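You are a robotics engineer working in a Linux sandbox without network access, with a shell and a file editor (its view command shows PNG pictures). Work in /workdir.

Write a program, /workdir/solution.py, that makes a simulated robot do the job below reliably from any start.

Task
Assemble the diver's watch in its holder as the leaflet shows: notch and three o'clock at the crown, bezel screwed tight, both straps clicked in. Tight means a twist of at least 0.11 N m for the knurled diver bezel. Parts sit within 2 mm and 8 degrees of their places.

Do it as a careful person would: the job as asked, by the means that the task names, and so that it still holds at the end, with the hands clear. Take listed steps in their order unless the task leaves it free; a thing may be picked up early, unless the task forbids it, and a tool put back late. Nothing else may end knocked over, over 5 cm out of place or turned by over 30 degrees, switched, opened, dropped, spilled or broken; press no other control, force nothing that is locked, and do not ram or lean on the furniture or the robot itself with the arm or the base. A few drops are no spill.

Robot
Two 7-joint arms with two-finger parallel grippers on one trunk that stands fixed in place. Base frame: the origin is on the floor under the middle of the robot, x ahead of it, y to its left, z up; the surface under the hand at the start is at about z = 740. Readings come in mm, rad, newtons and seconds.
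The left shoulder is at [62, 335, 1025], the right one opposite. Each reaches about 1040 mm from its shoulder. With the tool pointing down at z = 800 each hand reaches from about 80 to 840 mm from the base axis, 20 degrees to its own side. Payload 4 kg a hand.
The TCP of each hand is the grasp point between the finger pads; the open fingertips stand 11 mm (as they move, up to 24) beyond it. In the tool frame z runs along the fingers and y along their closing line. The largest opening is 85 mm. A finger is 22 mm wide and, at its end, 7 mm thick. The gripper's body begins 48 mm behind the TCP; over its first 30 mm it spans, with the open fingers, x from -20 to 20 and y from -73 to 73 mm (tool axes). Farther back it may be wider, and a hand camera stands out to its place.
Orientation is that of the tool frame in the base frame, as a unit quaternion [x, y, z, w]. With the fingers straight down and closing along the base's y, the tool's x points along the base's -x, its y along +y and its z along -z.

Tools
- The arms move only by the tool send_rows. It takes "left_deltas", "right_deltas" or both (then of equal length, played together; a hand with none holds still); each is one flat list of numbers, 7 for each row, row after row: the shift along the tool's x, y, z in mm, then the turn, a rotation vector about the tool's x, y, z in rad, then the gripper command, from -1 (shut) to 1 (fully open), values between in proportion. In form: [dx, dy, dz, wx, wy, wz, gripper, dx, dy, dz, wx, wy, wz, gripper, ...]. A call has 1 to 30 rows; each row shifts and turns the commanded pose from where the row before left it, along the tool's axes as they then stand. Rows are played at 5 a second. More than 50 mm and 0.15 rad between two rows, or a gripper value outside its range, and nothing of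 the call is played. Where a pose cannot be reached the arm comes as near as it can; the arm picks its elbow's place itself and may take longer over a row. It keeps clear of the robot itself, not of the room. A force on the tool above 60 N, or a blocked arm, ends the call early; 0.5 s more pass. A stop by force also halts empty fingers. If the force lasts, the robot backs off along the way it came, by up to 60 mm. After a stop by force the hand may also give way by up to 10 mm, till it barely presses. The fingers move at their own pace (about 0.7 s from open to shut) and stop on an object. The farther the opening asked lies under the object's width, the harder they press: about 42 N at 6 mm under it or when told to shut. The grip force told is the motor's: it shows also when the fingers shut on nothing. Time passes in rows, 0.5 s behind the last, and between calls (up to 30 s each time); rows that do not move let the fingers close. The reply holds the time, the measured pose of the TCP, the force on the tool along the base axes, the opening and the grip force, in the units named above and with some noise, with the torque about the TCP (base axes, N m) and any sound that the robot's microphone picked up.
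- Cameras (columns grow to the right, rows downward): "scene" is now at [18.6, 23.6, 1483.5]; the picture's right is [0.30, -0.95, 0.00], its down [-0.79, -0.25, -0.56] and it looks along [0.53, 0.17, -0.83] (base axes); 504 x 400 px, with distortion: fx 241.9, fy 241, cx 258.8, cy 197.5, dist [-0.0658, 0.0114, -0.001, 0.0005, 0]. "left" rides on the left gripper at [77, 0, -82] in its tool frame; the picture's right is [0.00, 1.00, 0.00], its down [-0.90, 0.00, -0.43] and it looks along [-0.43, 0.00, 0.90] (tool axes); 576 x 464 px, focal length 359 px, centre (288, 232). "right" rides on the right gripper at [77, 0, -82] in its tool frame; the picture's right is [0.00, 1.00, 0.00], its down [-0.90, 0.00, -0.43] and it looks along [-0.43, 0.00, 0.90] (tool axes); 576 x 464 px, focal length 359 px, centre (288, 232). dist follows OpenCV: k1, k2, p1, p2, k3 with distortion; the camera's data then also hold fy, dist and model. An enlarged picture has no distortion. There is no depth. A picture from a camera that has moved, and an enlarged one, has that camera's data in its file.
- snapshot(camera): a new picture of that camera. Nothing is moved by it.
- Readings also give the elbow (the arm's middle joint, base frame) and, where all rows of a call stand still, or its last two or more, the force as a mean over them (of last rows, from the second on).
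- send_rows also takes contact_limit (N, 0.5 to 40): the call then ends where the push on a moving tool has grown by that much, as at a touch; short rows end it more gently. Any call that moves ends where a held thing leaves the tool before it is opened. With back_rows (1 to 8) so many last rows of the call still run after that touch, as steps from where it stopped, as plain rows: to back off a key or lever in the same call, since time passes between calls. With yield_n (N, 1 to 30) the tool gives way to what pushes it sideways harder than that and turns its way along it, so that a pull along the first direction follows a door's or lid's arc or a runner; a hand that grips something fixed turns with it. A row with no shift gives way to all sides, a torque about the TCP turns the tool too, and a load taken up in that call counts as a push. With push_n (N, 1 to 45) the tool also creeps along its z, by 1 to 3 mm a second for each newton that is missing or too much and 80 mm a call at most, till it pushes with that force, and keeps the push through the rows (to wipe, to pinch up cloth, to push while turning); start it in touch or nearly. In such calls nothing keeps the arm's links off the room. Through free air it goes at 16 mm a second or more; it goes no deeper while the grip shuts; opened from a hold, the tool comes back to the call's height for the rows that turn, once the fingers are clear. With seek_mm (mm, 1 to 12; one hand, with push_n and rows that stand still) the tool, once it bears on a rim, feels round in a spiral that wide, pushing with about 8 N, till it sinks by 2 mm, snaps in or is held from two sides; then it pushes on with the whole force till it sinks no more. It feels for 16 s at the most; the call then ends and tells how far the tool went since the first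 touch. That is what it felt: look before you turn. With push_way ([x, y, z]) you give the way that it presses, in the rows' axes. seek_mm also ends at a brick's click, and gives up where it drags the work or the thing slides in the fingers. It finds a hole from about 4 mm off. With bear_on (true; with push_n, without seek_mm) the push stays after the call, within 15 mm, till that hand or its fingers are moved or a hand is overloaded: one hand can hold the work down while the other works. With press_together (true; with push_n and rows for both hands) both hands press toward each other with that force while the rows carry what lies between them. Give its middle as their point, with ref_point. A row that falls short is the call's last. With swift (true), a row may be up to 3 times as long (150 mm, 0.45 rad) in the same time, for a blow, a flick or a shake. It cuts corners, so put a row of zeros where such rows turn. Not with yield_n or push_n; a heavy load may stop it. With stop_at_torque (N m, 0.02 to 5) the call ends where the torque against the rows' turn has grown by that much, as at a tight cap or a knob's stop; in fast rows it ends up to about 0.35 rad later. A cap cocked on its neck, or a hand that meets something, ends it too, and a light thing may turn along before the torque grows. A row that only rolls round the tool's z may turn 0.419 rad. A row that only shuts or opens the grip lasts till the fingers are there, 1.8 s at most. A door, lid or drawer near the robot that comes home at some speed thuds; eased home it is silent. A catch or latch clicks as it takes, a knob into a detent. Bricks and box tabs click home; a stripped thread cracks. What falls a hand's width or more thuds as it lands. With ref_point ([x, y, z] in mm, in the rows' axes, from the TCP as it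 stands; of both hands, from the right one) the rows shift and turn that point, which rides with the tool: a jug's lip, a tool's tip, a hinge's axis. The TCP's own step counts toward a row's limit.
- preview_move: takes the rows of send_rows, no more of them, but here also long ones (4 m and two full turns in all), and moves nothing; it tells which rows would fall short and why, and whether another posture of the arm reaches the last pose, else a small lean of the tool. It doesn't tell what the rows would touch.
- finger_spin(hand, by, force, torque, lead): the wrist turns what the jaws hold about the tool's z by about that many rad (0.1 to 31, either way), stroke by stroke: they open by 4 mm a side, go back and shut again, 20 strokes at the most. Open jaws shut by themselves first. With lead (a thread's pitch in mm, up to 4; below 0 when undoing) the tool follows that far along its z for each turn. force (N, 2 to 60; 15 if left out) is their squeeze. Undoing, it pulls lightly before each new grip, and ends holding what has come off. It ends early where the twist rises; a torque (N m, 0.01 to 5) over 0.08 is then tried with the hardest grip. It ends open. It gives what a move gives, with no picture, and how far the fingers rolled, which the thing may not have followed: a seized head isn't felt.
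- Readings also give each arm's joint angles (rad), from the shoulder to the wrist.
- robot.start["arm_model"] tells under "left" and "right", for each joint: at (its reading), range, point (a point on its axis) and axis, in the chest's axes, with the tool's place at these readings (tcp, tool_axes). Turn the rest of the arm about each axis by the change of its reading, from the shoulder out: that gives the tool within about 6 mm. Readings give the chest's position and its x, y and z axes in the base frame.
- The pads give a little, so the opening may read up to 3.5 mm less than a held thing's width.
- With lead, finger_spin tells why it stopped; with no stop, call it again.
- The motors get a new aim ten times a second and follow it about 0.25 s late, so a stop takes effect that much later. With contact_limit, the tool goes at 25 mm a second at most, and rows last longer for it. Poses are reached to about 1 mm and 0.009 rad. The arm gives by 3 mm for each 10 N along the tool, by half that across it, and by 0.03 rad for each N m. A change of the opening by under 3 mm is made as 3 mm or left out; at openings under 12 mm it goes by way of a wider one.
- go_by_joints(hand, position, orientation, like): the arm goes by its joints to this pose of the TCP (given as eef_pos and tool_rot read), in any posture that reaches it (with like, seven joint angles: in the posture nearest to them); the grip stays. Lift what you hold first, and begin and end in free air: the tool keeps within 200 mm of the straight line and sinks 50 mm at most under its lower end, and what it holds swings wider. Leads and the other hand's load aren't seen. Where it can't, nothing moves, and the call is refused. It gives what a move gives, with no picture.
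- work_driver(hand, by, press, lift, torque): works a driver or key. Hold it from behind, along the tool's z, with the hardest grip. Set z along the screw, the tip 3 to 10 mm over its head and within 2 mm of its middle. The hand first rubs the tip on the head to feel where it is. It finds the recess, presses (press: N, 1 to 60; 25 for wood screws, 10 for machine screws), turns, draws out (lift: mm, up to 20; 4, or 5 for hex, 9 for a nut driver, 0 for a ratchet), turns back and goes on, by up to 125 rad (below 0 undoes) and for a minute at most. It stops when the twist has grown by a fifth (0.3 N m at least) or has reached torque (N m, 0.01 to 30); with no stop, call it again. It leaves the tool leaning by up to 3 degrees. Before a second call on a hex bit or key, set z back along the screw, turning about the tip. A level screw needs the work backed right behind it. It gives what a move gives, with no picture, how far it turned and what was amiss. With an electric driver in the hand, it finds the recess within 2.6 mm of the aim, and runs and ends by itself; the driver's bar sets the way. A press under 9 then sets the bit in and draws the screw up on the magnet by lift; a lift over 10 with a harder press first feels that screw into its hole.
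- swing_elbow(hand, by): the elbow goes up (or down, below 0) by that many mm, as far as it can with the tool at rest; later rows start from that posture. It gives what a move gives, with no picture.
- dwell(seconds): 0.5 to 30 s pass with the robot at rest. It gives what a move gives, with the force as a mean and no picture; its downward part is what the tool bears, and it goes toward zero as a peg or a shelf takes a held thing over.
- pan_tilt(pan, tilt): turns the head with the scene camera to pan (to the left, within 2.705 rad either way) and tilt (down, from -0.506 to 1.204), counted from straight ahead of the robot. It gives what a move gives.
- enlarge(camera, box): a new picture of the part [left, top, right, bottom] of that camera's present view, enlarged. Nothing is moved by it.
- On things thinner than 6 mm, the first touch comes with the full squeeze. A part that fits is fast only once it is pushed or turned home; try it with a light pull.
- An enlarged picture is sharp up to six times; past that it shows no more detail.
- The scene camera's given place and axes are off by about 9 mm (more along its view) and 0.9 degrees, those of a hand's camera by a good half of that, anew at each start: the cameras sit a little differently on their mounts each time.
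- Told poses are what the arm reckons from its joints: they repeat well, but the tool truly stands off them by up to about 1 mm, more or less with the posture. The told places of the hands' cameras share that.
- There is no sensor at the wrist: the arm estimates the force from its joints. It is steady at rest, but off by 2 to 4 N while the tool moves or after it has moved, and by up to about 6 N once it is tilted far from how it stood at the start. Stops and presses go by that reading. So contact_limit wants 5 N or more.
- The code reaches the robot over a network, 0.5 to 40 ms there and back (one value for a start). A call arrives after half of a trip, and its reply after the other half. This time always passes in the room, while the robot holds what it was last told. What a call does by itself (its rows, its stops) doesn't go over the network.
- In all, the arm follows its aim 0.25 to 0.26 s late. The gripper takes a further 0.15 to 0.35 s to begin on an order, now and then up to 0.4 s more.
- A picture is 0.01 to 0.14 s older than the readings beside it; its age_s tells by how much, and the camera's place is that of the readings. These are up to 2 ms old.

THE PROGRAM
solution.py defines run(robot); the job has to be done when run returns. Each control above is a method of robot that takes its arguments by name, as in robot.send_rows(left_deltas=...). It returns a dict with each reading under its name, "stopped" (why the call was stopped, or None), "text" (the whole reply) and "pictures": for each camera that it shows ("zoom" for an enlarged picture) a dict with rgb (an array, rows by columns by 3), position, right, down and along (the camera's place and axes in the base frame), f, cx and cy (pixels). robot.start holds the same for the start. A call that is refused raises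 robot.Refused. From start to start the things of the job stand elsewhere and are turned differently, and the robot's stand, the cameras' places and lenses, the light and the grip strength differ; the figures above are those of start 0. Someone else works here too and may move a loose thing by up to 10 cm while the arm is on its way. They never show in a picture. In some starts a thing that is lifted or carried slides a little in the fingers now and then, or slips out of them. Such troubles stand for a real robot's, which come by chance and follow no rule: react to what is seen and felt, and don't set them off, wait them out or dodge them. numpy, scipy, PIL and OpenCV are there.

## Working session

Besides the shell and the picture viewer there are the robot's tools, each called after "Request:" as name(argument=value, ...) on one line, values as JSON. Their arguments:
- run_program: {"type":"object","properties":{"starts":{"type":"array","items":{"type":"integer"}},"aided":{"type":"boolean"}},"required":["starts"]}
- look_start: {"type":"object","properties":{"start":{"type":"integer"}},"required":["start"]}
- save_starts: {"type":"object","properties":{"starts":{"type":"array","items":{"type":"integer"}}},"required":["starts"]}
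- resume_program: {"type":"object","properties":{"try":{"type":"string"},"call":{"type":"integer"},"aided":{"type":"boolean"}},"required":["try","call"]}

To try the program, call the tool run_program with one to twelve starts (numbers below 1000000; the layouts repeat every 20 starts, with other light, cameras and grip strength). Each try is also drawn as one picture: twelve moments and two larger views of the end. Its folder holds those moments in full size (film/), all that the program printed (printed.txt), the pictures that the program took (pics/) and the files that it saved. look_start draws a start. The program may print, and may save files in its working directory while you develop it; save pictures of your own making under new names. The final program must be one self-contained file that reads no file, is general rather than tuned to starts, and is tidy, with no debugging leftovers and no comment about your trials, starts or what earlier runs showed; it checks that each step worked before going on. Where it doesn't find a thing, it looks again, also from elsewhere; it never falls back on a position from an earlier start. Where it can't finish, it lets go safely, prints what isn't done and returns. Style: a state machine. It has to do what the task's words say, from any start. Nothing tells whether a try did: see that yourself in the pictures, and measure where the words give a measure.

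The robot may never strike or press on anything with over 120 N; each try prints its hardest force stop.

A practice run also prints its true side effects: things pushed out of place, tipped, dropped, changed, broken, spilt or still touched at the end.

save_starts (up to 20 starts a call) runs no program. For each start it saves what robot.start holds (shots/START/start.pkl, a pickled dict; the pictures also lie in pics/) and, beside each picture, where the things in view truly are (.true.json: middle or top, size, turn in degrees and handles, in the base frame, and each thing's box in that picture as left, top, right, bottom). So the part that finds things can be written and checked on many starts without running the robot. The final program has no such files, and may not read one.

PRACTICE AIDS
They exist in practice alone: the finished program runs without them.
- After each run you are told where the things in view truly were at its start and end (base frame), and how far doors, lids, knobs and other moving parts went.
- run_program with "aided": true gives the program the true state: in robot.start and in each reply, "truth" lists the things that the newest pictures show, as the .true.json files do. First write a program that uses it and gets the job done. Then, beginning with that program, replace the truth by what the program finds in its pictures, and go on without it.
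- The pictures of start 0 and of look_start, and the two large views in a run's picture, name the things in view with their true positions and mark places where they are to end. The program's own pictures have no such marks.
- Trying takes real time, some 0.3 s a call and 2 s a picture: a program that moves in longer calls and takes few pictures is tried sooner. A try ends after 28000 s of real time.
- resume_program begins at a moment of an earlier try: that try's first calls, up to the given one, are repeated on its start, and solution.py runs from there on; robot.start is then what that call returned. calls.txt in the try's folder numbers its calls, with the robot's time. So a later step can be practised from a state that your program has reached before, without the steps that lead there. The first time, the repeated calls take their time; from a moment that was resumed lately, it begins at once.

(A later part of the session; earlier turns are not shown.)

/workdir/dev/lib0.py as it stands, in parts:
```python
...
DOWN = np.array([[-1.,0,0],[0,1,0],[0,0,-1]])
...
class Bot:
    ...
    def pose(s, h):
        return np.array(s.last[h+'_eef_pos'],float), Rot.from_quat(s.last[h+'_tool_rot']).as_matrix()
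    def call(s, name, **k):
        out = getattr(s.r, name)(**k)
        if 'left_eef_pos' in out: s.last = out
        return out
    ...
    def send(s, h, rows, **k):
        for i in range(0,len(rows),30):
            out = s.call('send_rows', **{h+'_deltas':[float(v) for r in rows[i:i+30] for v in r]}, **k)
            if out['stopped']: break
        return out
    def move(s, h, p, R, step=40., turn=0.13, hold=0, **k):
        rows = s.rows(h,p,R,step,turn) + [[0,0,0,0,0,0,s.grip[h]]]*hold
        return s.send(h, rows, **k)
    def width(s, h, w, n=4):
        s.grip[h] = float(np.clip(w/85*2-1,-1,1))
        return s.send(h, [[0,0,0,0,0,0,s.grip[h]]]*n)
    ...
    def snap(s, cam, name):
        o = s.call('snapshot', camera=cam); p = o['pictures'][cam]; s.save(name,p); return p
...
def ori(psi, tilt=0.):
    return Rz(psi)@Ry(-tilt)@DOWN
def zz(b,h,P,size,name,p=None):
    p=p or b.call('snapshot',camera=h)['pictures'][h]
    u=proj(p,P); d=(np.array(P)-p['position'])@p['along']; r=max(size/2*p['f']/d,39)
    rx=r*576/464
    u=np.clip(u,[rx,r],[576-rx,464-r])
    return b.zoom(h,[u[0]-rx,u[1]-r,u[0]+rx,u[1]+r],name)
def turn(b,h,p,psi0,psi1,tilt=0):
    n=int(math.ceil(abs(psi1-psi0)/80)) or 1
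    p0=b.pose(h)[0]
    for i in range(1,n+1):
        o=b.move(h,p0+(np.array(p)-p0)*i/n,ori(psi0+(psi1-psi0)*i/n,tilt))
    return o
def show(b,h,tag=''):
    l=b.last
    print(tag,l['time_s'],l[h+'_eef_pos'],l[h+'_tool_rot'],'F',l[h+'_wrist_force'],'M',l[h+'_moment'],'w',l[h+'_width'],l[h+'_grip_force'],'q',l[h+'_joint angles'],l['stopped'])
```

View /workdir/pics/v.png

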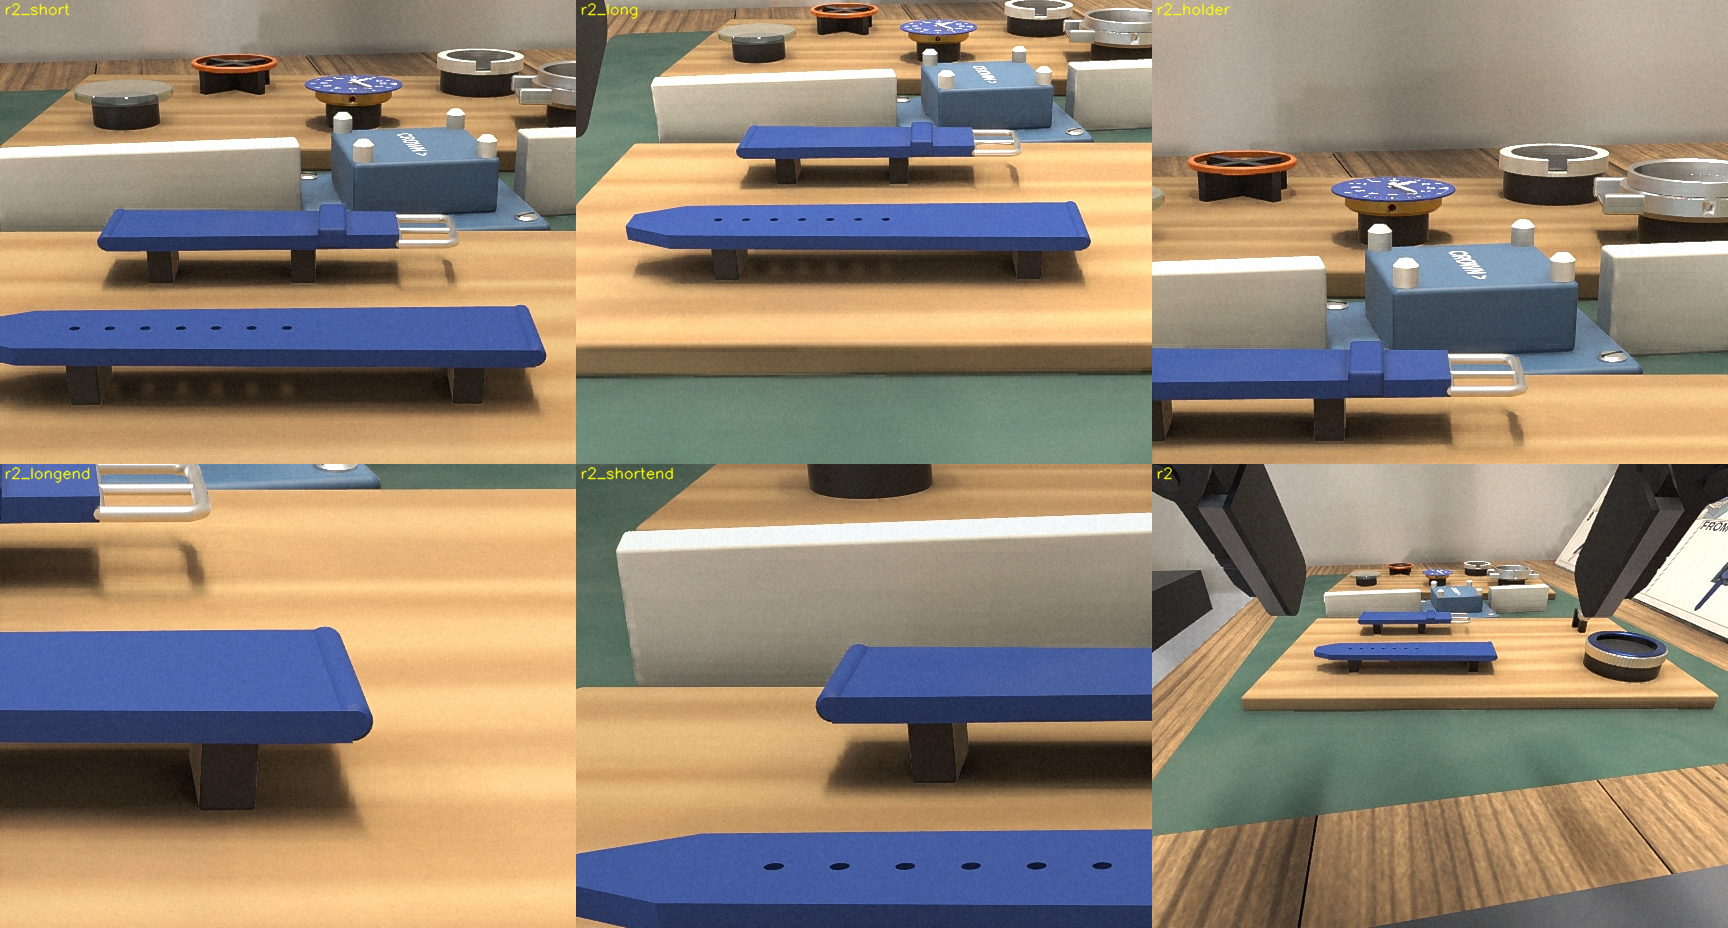

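View /workdir/pics/v2.png

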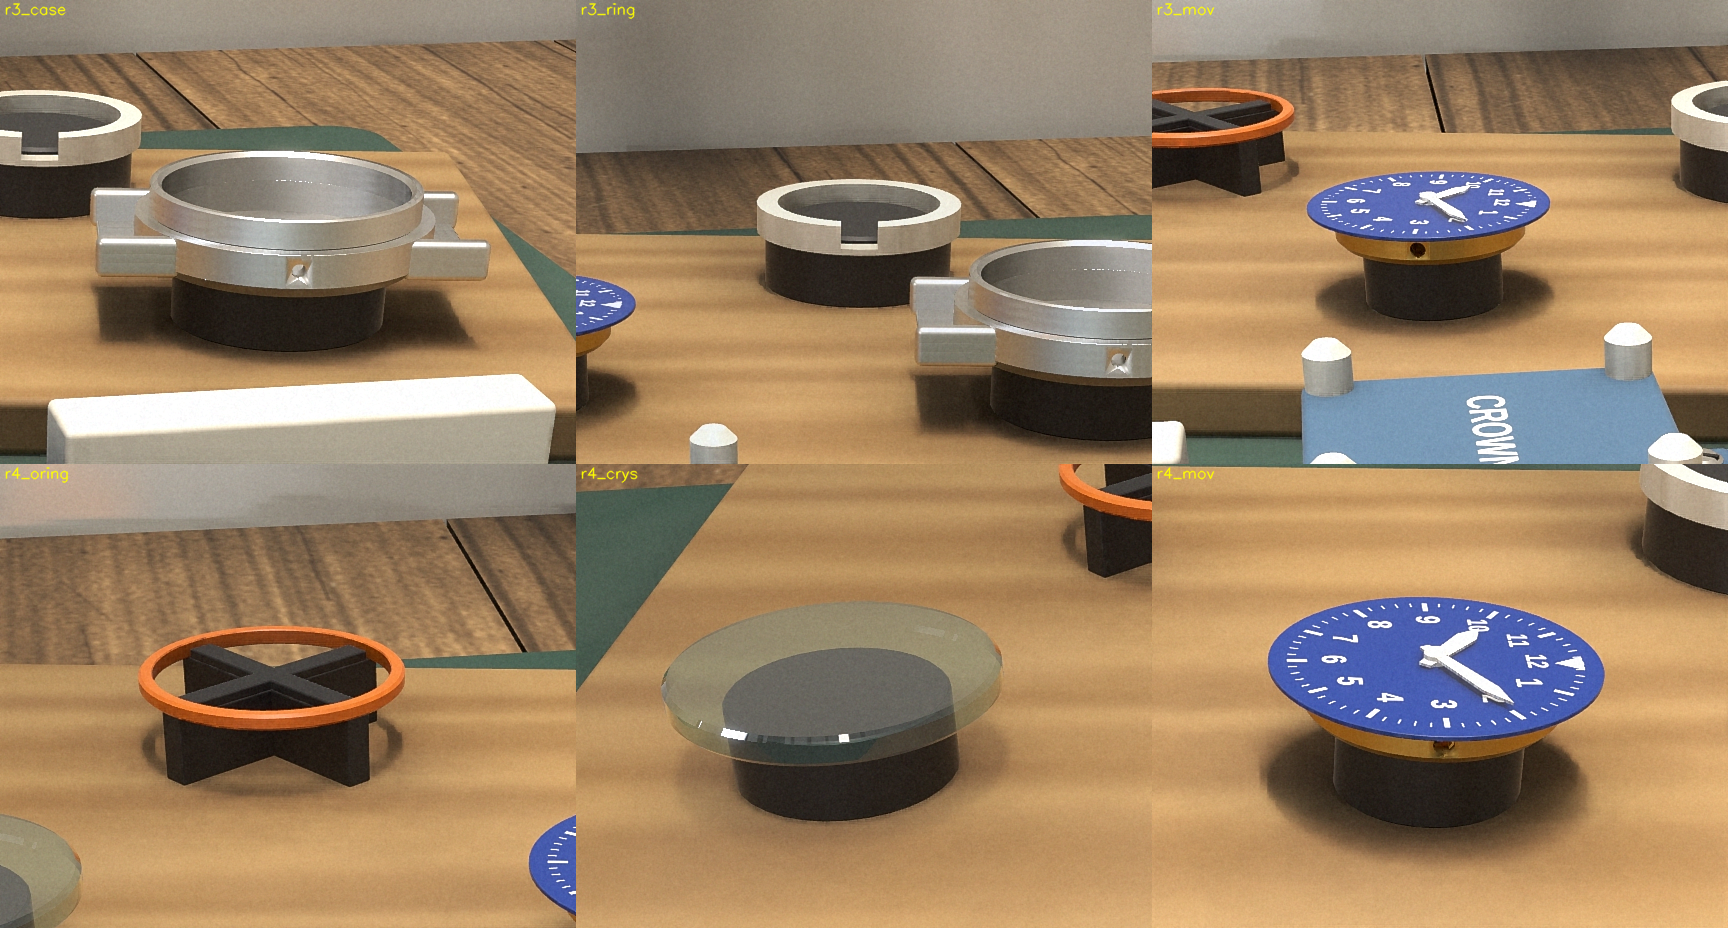

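View /workdir/pics/v3.png

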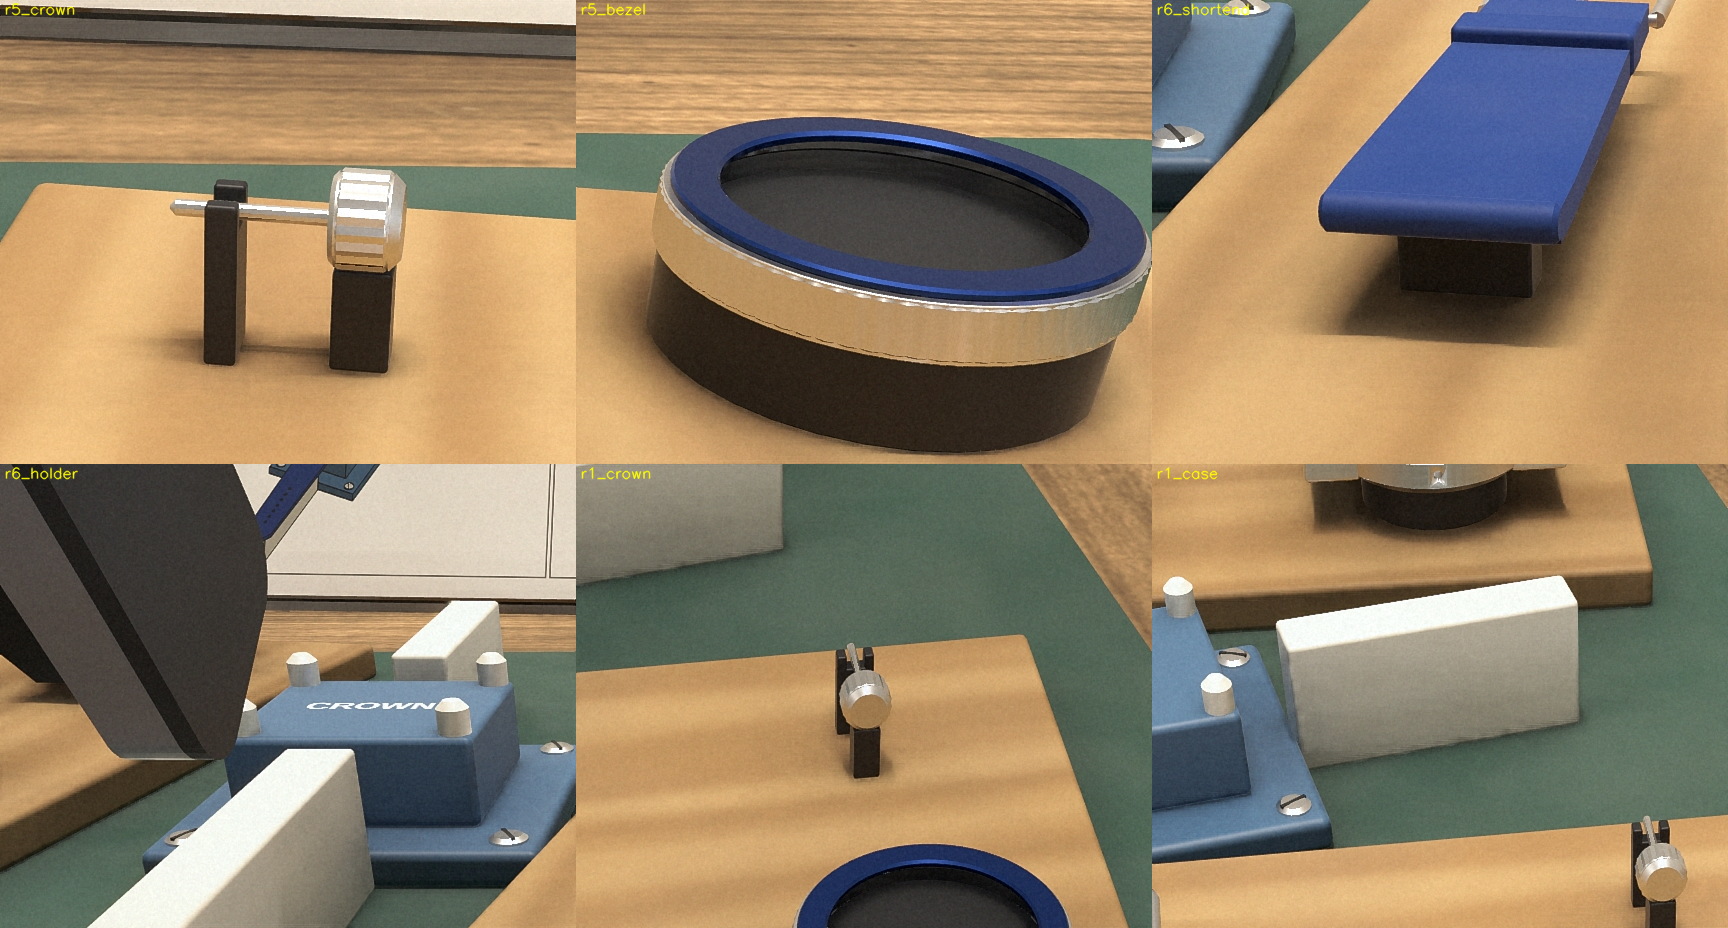

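```bash
cd /workdir; cat dev/lib0.py > solution.py; cat >> solution.py <<'EOF'
def run(robot):
    np.set_printoptions(suppress=True,precision=2,linewidth=200)
    b = Bot(robot); h='left'
    b.move('right',[400,-350,1050],DOWN)
    turn(b,h,[515,172,900],0,-270)
    b.move(h,[515,172,830],ori(-270)); show(b,h,'arr')
    def rep(tag):
        p,R=b.pose(h); print(tag,b.last['time_s'],p,Rot.from_matrix(R@ori(-270).T).as_rotvec()*1000,b.last[h+'_joint angles'],b.last[h+'_wrist_force'],b.last[h+'_moment'])
    rep('0')
    for i in range(3):
        b.call('dwell',seconds=0.5); rep('dwell')
    for i in range(3):
        b.send(h,[[0,0,0,0,0,0,1]]); rep('zero')
    for ax in range(3):
        for sg in (1,-1):
            for i in range(6):
                r=[0,0,0,0,0,0,1]; r[ax]=0.3*sg
                b.send(h,[r]); rep(f'ax{ax} {sg}')
    for ax in (3,4,5):
        for sg in (1,-1):
            for i in range(4):
                r=[0,0,0,0,0,0,1]; r[ax]=0.003*sg
                b.send(h,[r]); rep(f'ax{ax} {sg}')
    for i in range(10):
        b.send(h,[[0,0,1,0,0,0,1]]); rep(f'down1')
EOF
```

```text
(no output)
```

Request:
run_program(starts=[0])

```text
start 0: the program ran to its end; ended at 68 s after 82 calls; force stops 0; side effects: none; picture: runs/006_start0/film.png
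truly, at the start (base frame, mm): steel diver case middle [610.0, 238.0, 765.0], turned -101.0 degrees; notched casing ring middle [586.0, 318.0, 761.0], turned -101.0 degrees; blue dial movement middle [518.0, 255.0, 763.0], turned -101.0 degrees; stemmed diver crown middle [607.0, 64.0, 763.0], turned -99.0 degrees; orange dial ring middle [478.0, 338.0, 760.0], turned -101.0 degrees; knurled diver bezel middle [595.0, -12.0, 763.0], turned -99.0 degrees; short diver strap middle [470.0, 81.0, 762.0], turned -99.0 degrees; long diver strap middle [456.0, 10.0, 761.0], turned -99.0 degrees; case parts board middle [530.0, 290.0, 750.0], turned -101.0 degrees; strap parts board middle [507.0, 38.0, 752.0], turned -99.0 degrees; clock battery middle [407.0, -227.0, 761.0], turned -90.0 degrees; blue dial pan middle [570.0, -330.0, 760.0], turned -90.0 degrees; rubber shaft washer middle [407.0, -305.0, 760.0], turned -90.0 degrees; dial rest middle [570.0, -330.0, 746.0], turned -90.0 degrees; leaflet middle [833.0, 199.0, 873.0], turned -95.0 degrees; washer board middle [407.0, -315.0, 750.0], turned -90.0 degrees
truly, at the end (base frame, mm): steel diver case middle [610.0, 238.0, 765.0], turned -101.0 degrees; notched casing ring middle [586.0, 318.0, 761.0], turned -101.0 degrees; blue dial movement middle [518.0, 255.0, 763.0], turned -101.0 degrees; orange dial ring middle [478.0, 338.0, 760.0], turned -101.0 degrees; knurled diver bezel middle [595.0, -12.0, 763.0], turned -99.0 degrees; short diver strap middle [470.0, 81.0, 762.0], turned -99.0 degrees; long diver strap middle [456.0, 10.0, 761.0], turned -99.0 degrees; case parts board middle [530.0, 290.0, 750.0], turned -101.0 degrees; strap parts board middle [507.0, 38.0, 752.0], turned -99.0 degrees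; brass shaft washer middle [407.0, -360.0, 760.0], turned -90.0 degrees; rubber shaft washer middle [407.0, -305.0, 760.0], turned -90.0 degrees; knurled shaft nut middle [407.0, -415.0, 762.0], turned -90.0 degrees; washer board middle [407.0, -315.0, 750.0], turned -90.0 degrees; leaflet middle [833.0, 199.0, 873.0], turned -95.0 degrees; clock battery middle [407.0, -227.0, 761.0], turned -90.0 degrees; blue dial pan middle [570.0, -330.0, 760.0], turned -90.0 degrees
.7 171.6 829.6] [ 1.41  4.24 -0.  ] [0.176, 0.675, -0.244, 1.677, 0.211, 0.819, 1.056] [0.1, 0.5, 0.4] [-0.24, 0.03, -0.04]
ax5 1 56.8 [514.8 171.6 829.7] [ 1.41  4.24 -0.  ] [0.176, 0.675, -0.244, 1.676, 0.211, 0.819, 1.056] [0.1, 0.5, 0.4] [-0.23, 0.03, -0.04]
ax5 1 57.5 [514.8 171.6 829.8] [ 1.41  4.24 -8.49] [0.175, 0.675, -0.248, 1.676, 0.213, 0.819, 1.063] [-0.2, 0.3, 0.7] [-0.19, 0.0, -0.06]
ax5 1 58.2 [514.8 171.6 829.7] [ 1.41  4.24 -8.49] [0.175, 0.677, -0.248, 1.676, 0.213, 0.819, 1.063] [-0.1, 0.3, 0.8] [-0.2, 0.01, -0.06]
ax5 -1 58.9 [514.8 171.6 829.8] [ 1.41  4.24 -8.49] [0.175, 0.677, -0.248, 1.676, 0.213, 0.819, 1.063] [-0.2, 0.2, 0.8] [-0.18, -0.01, -0.05]
ax5 -1 59.6 [514.8 171.6 829.8] [ 1.41  4.24 -8.49] [0.175, 0.675, -0.248, 1.676, 0.213, 0.819, 1.063] [-0.1, 0.3, 0.7] [-0.19, 0.01, -0.06]
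ax5 -1 60.3 [514.8 171.5 829.8] [ 1.41  4.24 -0.  ] [0.176, 0.675, -0.244, 1.676, 0.211, 0.819, 1.056] [-0.4, 0.0, 0.8] [-0.19, -0.04, -0.06]
ax5 -1 61.0 [514.8 171.6 829.8] [ 1.41  4.24 -0.  ] [0.176, 0.675, -0.244, 1.676, 0.211, 0.819, 1.056] [-0.3, 0.1, 1.0] [-0.19, -0.03, -0.06]
down1 61.7 [514.6 171.7 828.8] [ 1.41  4.24 -0.  ] [0.176, 0.677, -0.244, 1.677, 0.211, 0.817, 1.056] [-0.2, 0.1, 0.9] [-0.18, -0.02, -0.04]
down1 62.4 [514.7 171.6 827.8] [ 1.41  4.24 -0.  ] [0.176, 0.679, -0.244, 1.679, 0.211, 0.813, 1.056] [0.1, -0.4, 1.0] [-0.12, -0.01, -0.02]
down1 63.1 [514.6 171.8 826.8] [ 1.41  4.24 -0.  ] [0.176, 0.681, -0.244, 1.679, 0.213, 0.812, 1.054] [0.5, -0.2, 0.9] [-0.18, 0.06, -0.02]
down1 63.8 [514.7 171.6 825.6] [ 1.41  4.24 -0.  ] [0.178, 0.682, -0.243, 1.681, 0.213, 0.808, 1.054] [0.9, -0.8, 1.4] [-0.1, 0.12, -0.02]
down1 64.5 [514.5 171.9 824.3] [ 1.41  4.24 -0.  ] [0.178, 0.684, -0.243, 1.682, 0.213, 0.805, 1.054] [1.3, -0.5, 1.8] [-0.17, 0.19, 0.03]
down1 65.2 [514.4 171.9 823.3] [ 1.41  4.24 -0.  ] [0.178, 0.686, -0.243, 1.684, 0.215, 0.801, 1.052] [1.6, -0.5, 1.6] [-0.17, 0.23, 0.05]
down1 65.9 [514.5 171.9 822.4] [ 1.41  4.24 -0.  ] [0.178, 0.688, -0.243, 1.684, 0.215, 0.799, 1.052] [1.4, -0.1, 1.1] [-0.2, 0.21, 0.02]
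down1 66.6 [514.4 171.9 822.4] [ 1.41  4.24 -0.  ] [0.178, 0.688, -0.243, 1.684, 0.215, 0.799, 1.052] [1.5, 0.0, 1.4] [-0.21, 0.23, 0.02]
down1 67.3 [514.7 171.7 820.8] [ 1.41  4.24 -0.  ] [0.178, 0.691, -0.241, 1.684, 0.216, 0.796, 1.052] [1.0, -0.4, 0.8] [-0.15, 0.13, 0.01]
down1 68.0 [514.5 171.9 819.9] [ 1.41  4.24 -0.  ] [0.18, 0.693, -0.241, 1.686, 0.216, 0.794, 1.052] [1.3, -0.6, 0.7] [-0.12, 0.13, 0.03]
```

```bash
cd /workdir; cat runs/006_start0/printed.txt
```

```text
arr 13.4 [514.2, 171.2, 830.0] [-0.707, 0.707, 0.0, 0.001] F [0.5, -0.7, 0.2] M [0.08, 0.09, 0.03] w 85.3 0.2 q [0.178, 0.672, -0.243, 1.684, 0.211, 0.81, 1.054] None
0 13.4 [514.2 171.2 830. ] [ 1.41 -1.41 -0.  ] [0.178, 0.672, -0.243, 1.684, 0.211, 0.81, 1.054] [0.5, -0.7, 0.2] [0.08, 0.09, 0.03]
dwell 14.4 [514.1 171.5 830.2] [ 1.41 -1.41 -0.  ] [0.178, 0.672, -0.243, 1.686, 0.211, 0.808, 1.054] [0.5, -0.3, 0.0] [0.02, 0.09, 0.03]
dwell 15.4 [514.  171.5 830.2] [ 1.41 -1.41 -0.  ] [0.178, 0.672, -0.243, 1.686, 0.211, 0.808, 1.054] [0.6, -0.3, 0.2] [0.02, 0.1, 0.03]
dwell 16.4 [514.  171.5 830.2] [ 1.41 -1.41 -0.  ] [0.178, 0.672, -0.243, 1.686, 0.211, 0.81, 1.054] [0.4, -0.4, 0.2] [0.03, 0.07, 0.03]
zero 17.1 [514.  171.5 830.2] [ 1.41 -1.41 -0.  ] [0.178, 0.672, -0.243, 1.686, 0.211, 0.81, 1.054] [0.4, -0.4, 0.2] [0.03, 0.08, 0.03]
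zero 17.8 [514.  171.5 830.2] [ 1.41 -1.41 -0.  ] [0.178, 0.672, -0.243, 1.686, 0.211, 0.81, 1.054] [0.5, -0.4, 0.1] [0.04, 0.09, 0.03]
zero 18.5 [514.  171.5 830.2] [ 1.41 -1.41 -0.  ] [0.178, 0.672, -0.243, 1.686, 0.211, 0.81, 1.054] [0.5, -0.5, 0.1] [0.04, 0.09, 0.03]
ax0 1 19.2 [514.  171.5 830.2] [ 1.41 -1.41 -0.  ] [0.178, 0.672, -0.243, 1.686, 0.211, 0.81, 1.054] [0.5, -0.3, 0.1] [0.03, 0.08, 0.03]
ax0 1 19.9 [514.4 170.4 830.2] [ 0.   -2.83 -0.  ] [0.18, 0.672, -0.243, 1.682, 0.211, 0.81, 1.052] [0.3, 0.0, 0.3] [-0.02, 0.09, 0.0]
ax0 1 20.6 [514.2 170.4 829.9] [ 1.41 -1.41 -0.  ] [0.18, 0.672, -0.243, 1.682, 0.211, 0.81, 1.052] [0.5, 0.0, 0.3] [-0.02, 0.1, 0.0]
ax0 1 21.3 [514.2 170.4 830. ] [ 1.41 -1.41 -0.  ] [0.18, 0.672, -0.243, 1.682, 0.211, 0.81, 1.052] [0.4, 0.2, 0.3] [-0.04, 0.09, 0.0]
ax0 1 22.0 [514.2 170.4 830. ] [ 1.41 -1.41 -0.  ] [0.18, 0.672, -0.243, 1.682, 0.211, 0.81, 1.052] [0.3, 0.2, 0.4] [-0.04, 0.09, 0.0]
ax0 1 22.7 [514.7 169.4 830. ] [ 1.41 -1.41 -0.  ] [0.182, 0.674, -0.243, 1.681, 0.211, 0.812, 1.051] [0.2, -0.4, 0.7] [0.05, 0.06, 0.02]
ax0 -1 23.4 [514.6 169.6 829.9] [ 1.41 -1.41 -0.  ] [0.182, 0.674, -0.243, 1.681, 0.211, 0.812, 1.051] [0.2, -0.3, 0.6] [0.03, 0.07, 0.02]
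ax0 -1 24.1 [514.3 170.9 830. ] [ 1.41 -1.41 -0.  ] [0.18, 0.672, -0.243, 1.682, 0.211, 0.81, 1.052] [0.6, -1.0, 0.2] [0.15, 0.12, 0.01]
ax0 -1 24.9 [514.4 170.8 830.1] [ 1.41 -1.41 -0.  ] [0.18, 0.672, -0.243, 1.682, 0.211, 0.81, 1.052] [0.7, -1.0, 0.1] [0.15, 0.13, 0.01]
ax0 -1 25.6 [514.3 170.8 830.1] [ 1.41 -1.41 -0.  ] [0.18, 0.672, -0.243, 1.682, 0.211, 0.81, 1.052] [0.6, -1.0, 0.3] [0.14, 0.11, 0.01]
ax0 -1 26.3 [514.3 170.8 830.1] [ 1.41 -1.41 -0.  ] [0.18, 0.672, -0.243, 1.682, 0.211, 0.81, 1.052] [0.6, -1.0, 0.2] [0.14, 0.12, 0.01]
ax0 -1 27.0 [514.  171.6 830.1] [ 1.41 -1.41  2.83] [0.178, 0.672, -0.243, 1.686, 0.211, 0.808, 1.054] [0.9, -1.1, 0.6] [0.16, 0.12, 0.0]
ax1 1 27.7 [514.1 171.5 830.2] [ 1.41 -1.41 -0.  ] [0.178, 0.672, -0.243, 1.686, 0.211, 0.81, 1.054] [0.9, -1.0, 0.7] [0.15, 0.12, 0.0]
ax1 1 28.4 [514.  171.5 830.2] [ 1.41 -1.41 -0.  ] [0.178, 0.672, -0.243, 1.686, 0.211, 0.808, 1.054] [0.9, -1.2, 0.6] [0.17, 0.12, 0.0]
ax1 1 29.1 [514.  171.5 830.2] [ 1.41 -1.41 -0.  ] [0.178, 0.672, -0.243, 1.686, 0.211, 0.81, 1.054] [0.9, -1.1, 0.6] [0.16, 0.12, 0.0]
ax1 1 29.8 [513.5 171.4 830.2] [ 1.41 -4.24 -0.  ] [0.178, 0.67, -0.243, 1.688, 0.211, 0.808, 1.052] [1.0, -0.5, 0.3] [0.07, 0.12, -0.04]
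ax1 1 30.5 [513.5 171.5 830. ] [ 1.41 -1.41 -0.  ] [0.178, 0.67, -0.243, 1.688, 0.211, 0.808, 1.054] [0.8, -0.4, 0.2] [0.06, 0.1, -0.04]
ax1 1 31.2 [512.3 171.3 829.7] [ 1.41 -1.41 -0.  ] [0.178, 0.67, -0.243, 1.691, 0.211, 0.806, 1.052] [1.2, 0.2, 0.0] [-0.03, 0.17, -0.04]
ax1 -1 31.9 [512.4 171.3 829.8] [ 1.41 -1.41 -0.  ] [0.178, 0.668, -0.243, 1.689, 0.211, 0.806, 1.052] [1.4, 0.2, 0.0] [-0.04, 0.18, -0.04]
ax1 -1 32.6 [513.5 171.6 829.9] [ 1.41 -1.41  2.83] [0.178, 0.67, -0.243, 1.688, 0.211, 0.808, 1.054] [0.9, 0.2, 0.0] [-0.03, 0.11, -0.06]
ax1 -1 33.3 [513.4 171.5 829.8] [ 1.41 -1.41 -0.  ] [0.178, 0.67, -0.243, 1.688, 0.211, 0.808, 1.054] [0.9, 0.2, -0.1] [-0.03, 0.1, -0.06]
ax1 -1 34.0 [513.4 171.5 829.9] [ 1.41 -1.41 -0.  ] [0.178, 0.67, -0.243, 1.688, 0.211, 0.808, 1.054] [0.9, 0.2, -0.1] [-0.03, 0.11, -0.06]
ax1 -1 34.7 [514.5 172.  829.9] [ 0.   -2.83  2.83] [0.176, 0.672, -0.243, 1.684, 0.211, 0.81, 1.054] [0.1, -0.1, 0.4] [-0.01, -0.03, -0.07]
ax1 -1 35.4 [514.3 171.9 829.7] [ 1.41 -1.41 -0.  ] [0.176, 0.672, -0.243, 1.684, 0.211, 0.81, 1.054] [0.2, -0.2, 0.4] [-0.01, -0.01, -0.07]
ax2 1 36.1 [514.4 171.9 829.8] [ 1.41 -1.41 -0.  ] [0.176, 0.672, -0.243, 1.684, 0.211, 0.81, 1.054] [0.0, -0.1, 0.4] [0.0, -0.03, -0.07]
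ax2 1 36.9 [514.4 172.  828.7] [ 1.41 -1.41 -0.  ] [0.176, 0.674, -0.243, 1.686, 0.211, 0.806, 1.054] [0.3, 0.0, 0.4] [-0.02, 0.03, -0.06]
ax2 1 37.5 [514.4 171.9 828.8] [ 1.41 -1.41 -0.  ] [0.176, 0.674, -0.243, 1.686, 0.211, 0.806, 1.054] [0.4, 0.1, 0.5] [-0.03, 0.05, -0.06]
ax2 1 38.3 [514.5 171.9 828.8] [ 1.41 -1.41 -0.  ] [0.176, 0.674, -0.243, 1.686, 0.211, 0.806, 1.054] [0.4, 0.0, 0.4] [-0.02, 0.06, -0.07]
ax2 1 39.0 [514.3 172.1 827.8] [ 1.41 -1.41 -0.  ] [0.176, 0.675, -0.243, 1.686, 0.213, 0.805, 1.054] [0.2, -0.4, 0.7] [0.05, 0.0, -0.07]
ax2 1 39.7 [514.3 172.  827.9] [ 1.41 -1.41 -0.  ] [0.176, 0.675, -0.243, 1.686, 0.213, 0.805, 1.054] [0.0, -0.3, 0.5] [0.05, -0.02, -0.07]
ax2 -1 40.4 [514.3 172.  827.9] [ 1.41 -1.41 -0.  ] [0.176, 0.675, -0.243, 1.686, 0.213, 0.805, 1.054] [0.1, -0.3, 0.5] [0.05, -0.01, -0.08]
ax2 -1 41.1 [514.3 172.  827.9] [ 1.41 -1.41 -0.  ] [0.176, 0.675, -0.243, 1.686, 0.213, 0.805, 1.054] [0.1, -0.3, 0.6] [0.04, -0.01, -0.07]
ax2 -1 41.8 [514.5 172.1 829. ] [ 0.   -2.83 -0.  ] [0.176, 0.674, -0.243, 1.686, 0.211, 0.806, 1.054] [0.1, -0.9, 0.1] [0.1, -0.04, -0.09]
ax2 -1 42.5 [514.5 172.1 829. ] [ 1.41 -1.41 -0.  ] [0.176, 0.674, -0.243, 1.686, 0.211, 0.806, 1.054] [0.0, -0.8, 0.0] [0.09, -0.05, -0.08]
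ax2 -1 43.2 [514.4 172.1 828.9] [ 1.41 -1.41 -0.  ] [0.176, 0.674, -0.243, 1.686, 0.211, 0.806, 1.054] [0.1, -0.8, 0.1] [0.08, -0.04, -0.08]
ax2 -1 43.9 [514.4 171.8 829.8] [ 0.   -2.83 -0.  ] [0.176, 0.672, -0.244, 1.684, 0.211, 0.81, 1.054] [0.1, -1.1, -0.5] [0.13, -0.06, -0.09]
ax3 1 44.6 [514.4 171.8 829.8] [ 1.41 -1.41 -0.  ] [0.176, 0.672, -0.244, 1.684, 0.211, 0.81, 1.054] [0.1, -1.1, -0.6] [0.12, -0.05, -0.09]
ax3 1 45.3 [514.3 171.8 829.7] [ 1.41 -1.41 -0.  ] [0.176, 0.672, -0.244, 1.684, 0.211, 0.81, 1.054] [0.1, -1.0, -0.5] [0.12, -0.05, -0.08]
ax3 1 46.0 [514.3 171.8 829.7] [ 1.41 -1.41 -0.  ] [0.176, 0.672, -0.244, 1.684, 0.211, 0.81, 1.054] [0.1, -1.1, -0.5] [0.12, -0.06, -0.08]
ax3 1 46.7 [514.1 171.8 829.7] [ 4.24 -9.9  -0.  ] [0.182, 0.668, -0.239, 1.693, 0.216, 0.799, 1.047] [0.3, -1.0, -1.0] [0.08, -0.01, -0.04]
ax3 -1 47.4 [514.2 171.8 829.8] [ 4.24 -9.9  -0.  ] [0.182, 0.667, -0.239, 1.693, 0.216, 0.798, 1.047] [0.3, -0.9, -1.0] [0.06, -0.01, -0.04]
ax3 -1 48.1 [514.5 171.8 829.9] [ 0.   -2.83 -0.  ] [0.176, 0.672, -0.244, 1.684, 0.211, 0.81, 1.054] [0.2, -0.7, -0.6] [0.03, -0.06, -0.04]
ax3 -1 48.8 [514.3 171.8 829.7] [ 0.   -2.83 -0.  ] [0.176, 0.672, -0.244, 1.684, 0.211, 0.81, 1.054] [0.3, -0.7, -0.6] [0.02, -0.04, -0.04]
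ax3 -1 49.5 [514.3 171.8 829.8] [ 0.   -2.83 -0.  ] [0.176, 0.672, -0.244, 1.684, 0.211, 0.81, 1.054] [0.2, -0.6, -0.6] [0.01, -0.05, -0.03]
ax4 1 50.2 [514.3 171.8 829.8] [ 0.   -2.83 -0.  ] [0.176, 0.672, -0.244, 1.684, 0.211, 0.81, 1.054] [0.2, -0.8, -0.7] [0.04, -0.05, -0.04]
ax4 1 51.1 [514.2 171.8 829.2] [-5.66  2.83 -0.  ] [0.169, 0.674, -0.25, 1.682, 0.206, 0.81, 1.063] [0.5, -0.1, 0.8] [-0.13, 0.08, -0.05]
ax4 1 51.8 [514.7 171.8 829.7] [-5.66 -0.   -0.  ] [0.168, 0.674, -0.25, 1.682, 0.206, 0.81, 1.063] [0.5, -0.1, 0.8] [-0.15, 0.05, -0.06]
ax4 1 52.5 [514.6 171.8 829.7] [-5.66 -0.   -0.  ] [0.168, 0.674, -0.25, 1.682, 0.206, 0.81, 1.063] [0.4, -0.1, 0.7] [-0.15, 0.05, -0.06]
ax4 -1 53.2 [514.6 171.8 829.7] [-5.66 -0.   -0.  ] [0.168, 0.674, -0.25, 1.682, 0.206, 0.81, 1.063] [0.4, -0.1, 0.7] [-0.15, 0.04, -0.06]
ax4 -1 53.9 [514.6 171.8 829.7] [-5.66 -0.   -0.  ] [0.168, 0.674, -0.25, 1.682, 0.206, 0.81, 1.063] [0.4, 0.0, 0.7] [-0.16, 0.04, -0.07]
ax4 -1 54.6 [514.6 171.7 829.7] [-5.66 -0.   -0.  ] [0.168, 0.674, -0.25, 1.682, 0.206, 0.81, 1.063] [0.4, 0.0, 0.8] [-0.17, 0.04, -0.07]
ax4 -1 55.3 [515.  171.7 829.9] [ 1.41  4.24 -0.  ] [0.176, 0.675, -0.244, 1.676, 0.211, 0.819, 1.056] [0.1, 0.6, 0.5] [-0.26, 0.03, -0.03]
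ax5 1 56.0 [514.7 171.6 829.6] [ 1.41  4.24 -0.  ] [0.176, 0.675, -0.244, 1.677, 0.211, 0.819, 1.056] [0.1, 0.5, 0.4] [-0.24, 0.03, -0.04]
ax5 1 56.8 [514.8 171.6 829.7] [ 1.41  4.24 -0.  ] [0.176, 0.675, -0.244, 1.676, 0.211, 0.819, 1.056] [0.1, 0.5, 0.4] [-0.23, 0.03, -0.04]
ax5 1 57.5 [514.8 171.6 829.8] [ 1.41  4.24 -8.49] [0.175, 0.675, -0.248, 1.676, 0.213, 0.819, 1.063] [-0.2, 0.3, 0.7] [-0.19, 0.0, -0.06]
ax5 1 58.2 [514.8 171.6 829.7] [ 1.41  4.24 -8.49] [0.175, 0.677, -0.248, 1.676, 0.213, 0.819, 1.063] [-0.1, 0.3, 0.8] [-0.2, 0.01, -0.06]
ax5 -1 58.9 [514.8 171.6 829.8] [ 1.41  4.24 -8.49] [0.175, 0.677, -0.248, 1.676, 0.213, 0.819, 1.063] [-0.2, 0.2, 0.8] [-0.18, -0.01, -0.05]
ax5 -1 59.6 [514.8 171.6 829.8] [ 1.41  4.24 -8.49] [0.175, 0.675, -0.248, 1.676, 0.213, 0.819, 1.063] [-0.1, 0.3, 0.7] [-0.19, 0.01, -0.06]
ax5 -1 60.3 [514.8 171.5 829.8] [ 1.41  4.24 -0.  ] [0.176, 0.675, -0.244, 1.676, 0.211, 0.819, 1.056] [-0.4, 0.0, 0.8] [-0.19, -0.04, -0.06]
ax5 -1 61.0 [514.8 171.6 829.8] [ 1.41  4.24 -0.  ] [0.176, 0.675, -0.244, 1.676, 0.211, 0.819, 1.056] [-0.3, 0.1, 1.0] [-0.19, -0.03, -0.06]
down1 61.7 [514.6 171.7 828.8] [ 1.41  4.24 -0.  ] [0.176, 0.677, -0.244, 1.677, 0.211, 0.817, 1.056] [-0.2, 0.1, 0.9] [-0.18, -0.02, -0.04]
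down1 62.4 [514.7 171.6 827.8] [ 1.41  4.24 -0.  ] [0.176, 0.679, -0.244, 1.679, 0.211, 0.813, 1.056] [0.1, -0.4, 1.0] [-0.12, -0.01, -0.02]
down1 63.1 [514.6 171.8 826.8] [ 1.41  4.24 -0.  ] [0.176, 0.681, -0.244, 1.679, 0.213, 0.812, 1.054] [0.5, -0.2, 0.9] [-0.18, 0.06, -0.02]
down1 63.8 [514.7 171.6 825.6] [ 1.41  4.24 -0.  ] [0.178, 0.682, -0.243, 1.681, 0.213, 0.808, 1.054] [0.9, -0.8, 1.4] [-0.1, 0.12, -0.02]
down1 64.5 [514.5 171.9 824.3] [ 1.41  4.24 -0.  ] [0.178, 0.684, -0.243, 1.682, 0.213, 0.805, 1.054] [1.3, -0.5, 1.8] [-0.17, 0.19, 0.03]
down1 65.2 [514.4 171.9 823.3] [ 1.41  4.24 -0.  ] [0.178, 0.686, -0.243, 1.684, 0.215, 0.801, 1.052] [1.6, -0.5, 1.6] [-0.17, 0.23, 0.05]
down1 65.9 [514.5 171.9 822.4] [ 1.41  4.24 -0.  ] [0.178, 0.688, -0.243, 1.684, 0.215, 0.799, 1.052] [1.4, -0.1, 1.1] [-0.2, 0.21, 0.02]
down1 66.6 [514.4 171.9 822.4] [ 1.41  4.24 -0.  ] [0.178, 0.688, -0.243, 1.684, 0.215, 0.799, 1.052] [1.5, 0.0, 1.4] [-0.21, 0.23, 0.02]
down1 67.3 [514.7 171.7 820.8] [ 1.41  4.24 -0.  ] [0.178, 0.691, -0.241, 1.684, 0.216, 0.796, 1.052] [1.0, -0.4, 0.8] [-0.15, 0.13, 0.01]
down1 68.0 [514.5 171.9 819.9] [ 1.41  4.24 -0.  ] [0.18, 0.693, -0.241, 1.686, 0.216, 0.794, 1.052] [1.3, -0.6, 0.7] [-0.12, 0.13, 0.03]
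```

```bash
cd /workdir; cat >> dev/lib0.py <<'EOF'
def settle(b,h,p,R,tol=0.15,n=4,lift=3.,verbose=False):
    p=np.array(p,float)
    for i in range(n):
        q,Q=b.pose(h); e=p-q; w=Rot.from_matrix(Q.T@R).as_rotvec()
        if verbose: print('   err',np.round(e,2),np.round(w*1000,1))
        if np.abs(e).max()<tol and np.abs(w).max()<0.003: break
        up=np.array([0,0,lift]); g=b.grip[h]
        b.send(h,[[*(Q.T@(e+up)),*w,g],[*(R.T@-up),0,0,0,g],[0,0,0,0,0,0,g]])
EOF
cat dev/lib0.py > solution.py; cat >> solution.py <<'EOF'
def run(robot):
    np.set_printoptions(suppress=True,precision=2,linewidth=200)
    b = Bot(robot); h='left'
    b.move('right',[400,-350,1050],DOWN)
    H=np.array([515,172,765.])
    things={'case':[610,238,765],'ring':[586,318,761],'mov':[518,255,763],'oring':[478,338,760],'crys':[430,272,761],'crown':[607,64,763],'bezel':[595,-12,763],'short':[470,81,762],'long':[456,10,761]}
    psi0=0
    for psi in (-20,-90,-180,-270):
        turn(b,h,H+[0,0,100],psi0,psi); psi0=psi
        for k,(dx,dy,dz,tilt) in enumerate([(0,0,55,0),(-50,0,55,0),(-30,50,90,0),(-30,-50,90,0),(0,0,55,25),(0,0,55,-20)]):
            R=ori(psi,tilt)
            p=H+R@np.array([dx,dy,-dz])
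            b.move(h,p,R); settle(b,h,p,R,verbose=(k<2))
            pic=b.snap(h,f'hol_{-psi}_{k}')
            zz(b,h,H,80,f'holz_{-psi}_{k}',pic)
        R=ori(psi)
        for n,P in things.items():
            p=np.array(P)+R@np.array([-10,0,-50 if n not in('short','long') else -70])
            b.move(h,p,R,hold=2)
            zz(b,h,P,{'short':110,'long':130,'crown':30,'case':75}.get(n,52),f'{n}_{-psi}')
        b.move(h,H+[0,0,100],R)
    b.move(h,[575,95,830],R)
    for w in (85,60,46,38,24,9,0):
        b.width(h,w,8); show(b,h,f'w{w}')
        pic=b.snap(h,f'fing_{w}')
        p,R=b.pose(h)
        zz(b,h,p+R@[0,0,12],max(50,w*0.9+20),f'fingz_{w}',pic)
EOF
```

```text
(no output)
```

Request:
run_program(starts=[0])

```text
start 0: the program ran to its end; ended at 234 s after 307 calls; force stops 0; side effects: none; picture: runs/007_start0/film.png
truly, at the start (base frame, mm): steel diver case middle [610.0, 238.0, 765.0], turned -101.0 degrees; notched casing ring middle [586.0, 318.0, 761.0], turned -101.0 degrees; blue dial movement middle [518.0, 255.0, 763.0], turned -101.0 degrees; stemmed diver crown middle [607.0, 64.0, 763.0], turned -99.0 degrees; orange dial ring middle [478.0, 338.0, 760.0], turned -101.0 degrees; knurled diver bezel middle [595.0, -12.0, 763.0], turned -99.0 degrees; short diver strap middle [470.0, 81.0, 762.0], turned -99.0 degrees; long diver strap middle [456.0, 10.0, 761.0], turned -99.0 degrees; case parts board middle [530.0, 290.0, 750.0], turned -101.0 degrees; strap parts board middle [507.0, 38.0, 752.0], turned -99.0 degrees; clock battery middle [407.0, -227.0, 761.0], turned -90.0 degrees; blue dial pan middle [570.0, -330.0, 760.0], turned -90.0 degrees; rubber shaft washer middle [407.0, -305.0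, 760.0], turned -90.0 degrees; dial rest middle [570.0, -330.0, 746.0], turned -90.0 degrees; leaflet middle [833.0, 199.0, 873.0], turned -95.0 degrees; washer board middle [407.0, -315.0, 750.0], turned -90.0 degrees
truly, at the end (base frame, mm): steel diver case middle [610.0, 238.0, 765.0], turned -101.0 degrees; notched casing ring middle [586.0, 318.0, 761.0], turned -101.0 degrees; blue dial movement middle [518.0, 255.0, 763.0], turned -101.0 degrees; stemmed diver crown middle [607.0, 64.0, 763.0], turned -99.0 degrees; knurled diver bezel middle [595.0, -12.0, 763.0], turned -99.0 degrees; short diver strap middle [470.0, 81.0, 762.0], turned -99.0 degrees; long diver strap middle [456.0, 10.0, 761.0], turned -99.0 degrees; strap parts board middle [507.0, 38.0, 752.0], turned -99.0 degrees; case parts board middle [530.0, 290.0, 750.0], turned -101.0 degrees; leaflet middle [833.0, 199.0, 873.0], turned -95.0 degrees; brass shaft washer middle [407.0, -360.0, 760.0], turned -90.0 degrees; rubber shaft washer middle [407.0, -305.0, 760.0], turned -90.0 degrees; knurled shaft nut middle [407.0, -415.0, 762.0], turned -90.0 degrees; washer board middle [407.0, -315.0, 750.0], turned -90.0 degrees; clock battery middle [407.0, -227.0, 761.0], turned -90.0 degrees; blue dial pan middle [570.0, -330.0, 760.0], turned -90.0 degrees
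   err [0.4 0.1 0. ] [-5.6  3.  -0.6]
   err [-0.6  0.8 -0.8] [ 1.6 -2.3 -0.6]
   err [ 0.1 -0.5 -0.1] [-0.3 -2.  -0.6]
   err [-0.4  0.4  0. ] [ 0.   0.  -0.6]
   err [0.28 0.3  0.7 ] [ 1.6 -2.3  7.3]
   err [-0.32 -0.2  -0.2 ] [ 0.1 12.2 -2.6]
   err [ 0.68 -0.1  -0.3 ] [ 2.  -0.3 -0.6]
   err [-0.32 -0.   -0.4 ] [-5.3 -7.2 -2.6]
   err [ 0.1 -0.3  0.2] [-5.7 -0.  -2.8]
   err [0.1 0.8 0.6] [-2.8 -0.  -2.8]
   err [ 0.3 -0.3 -0.4] [ 5.7 -2.8  7.1]
   err [ 0.2 -0.3 -0.2] [-1.4  7.1 -1.4]
   err [-0.3  0.1  0.2] [-4.2 -4.2 -0. ]
   err [-0.1 -0.3  0. ] [-2.8 -0.  -0. ]
   err [-0.5  0.6 -0.7] [-2.8 -0.  -0. ]
   err [ 0.1 -0.2  0.8] [ 8.5  5.7 -0. ]
   err [ 0.  -0.2  0.4] [ 0. -6. -0.]
   err [-0.7 -0.1 -0.5] [ 4.  4. -0.]
   err [0.4 0.2 0.4] [ 4.  4. -0.]
   err [0.3 0.  0.2] [-8. -2. -0.]
   err [-0.2  0.2 -0.4] [ 6.  2. -0.]
   err [-0.7 -0.4  0.6] [-6. -4. -0.]
   err [-0.1  0.2 -0.5] [4. 4. 2.]
   err [-0.3  0.3  0.3] [ 4.  4. -0.]
   err [ 0.3 -0.6 -0.5] [-5.7 -2.8  5.7]
   err [0.6 0.9 0.1] [ 7.1  4.2 -2.8]
   err [-0.4 -0.5  0.5] [-4.2 -4.2 -2.8]
   err [ 0.3  0.1 -0.6] [-4.2 -1.4  5.7]
   err [-0.3 -0.1 -0.2] [-4.2 -4.2 -5.7]
   err [-0.1  0.5  0.8] [-0.   5.7  2.8]
   err [ 0.  -1.  -0.3] [-1.4 -4.2  5.7]
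   err [-0.1  0.3  0.1] [-0.   5.7 -2.8]
w85 218.5 [575.4, 95.5, 829.0] [0.709, -0.705, 0.0, -0.002] F [0.6, -0.3, 0.6] M [0.12, 0.08, -0.08] w 85.3 0.1 q [0.597, 0.822, 0.312, 1.363, -0.267, 0.997, 1.333] None
w60 221.1 [575.4, 95.6, 829.0] [0.709, -0.705, 0.0, -0.002] F [0.6, -0.3, 0.5] M [0.13, 0.08, -0.09] w 60.3 0.1 q [0.597, 0.822, 0.312, 1.363, -0.267, 0.997, 1.333] None
w46 223.6 [575.4, 95.5, 829.0] [0.709, -0.705, 0.0, -0.002] F [0.6, -0.3, 0.6] M [0.13, 0.08, -0.08] w 46.3 0.2 q [0.597, 0.822, 0.312, 1.363, -0.267, 0.997, 1.333] None
w38 226.0 [575.4, 95.5, 829.0] [0.709, -0.705, 0.0, -0.002] F [0.5, -0.4, 0.6] M [0.14, 0.07, -0.08] w 38.5 0.1 q [0.597, 0.822, 0.312, 1.363, -0.267, 0.997, 1.333] None
w24 228.5 [575.4, 95.5, 829.0] [0.709, -0.705, 0.0, -0.002] F [0.6, -0.4, 0.5] M [0.15, 0.08, -0.08] w 24.4 0.0 q [0.597, 0.822, 0.312, 1.363, -0.267, 0.997, 1.333] None
w9 231.1 [575.4, 95.5, 829.0] [0.709, -0.705, 0.0, -0.002] F [0.6, -0.3, 0.6] M [0.14, 0.07, -0.08] w 8.8 0.0 q [0.597, 0.822, 0.314, 1.363, -0.267, 0.997, 1.333] None
w0 233.6 [575.4, 95.5, 829.0] [0.709, -0.705, 0.0, -0.002] F [0.6, -0.3, 0.6] M [0.13, 0.07, -0.08] w 0.0 33.8 q [0.597, 0.822, 0.312, 1.363, -0.267, 0.997, 1.333] None
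```

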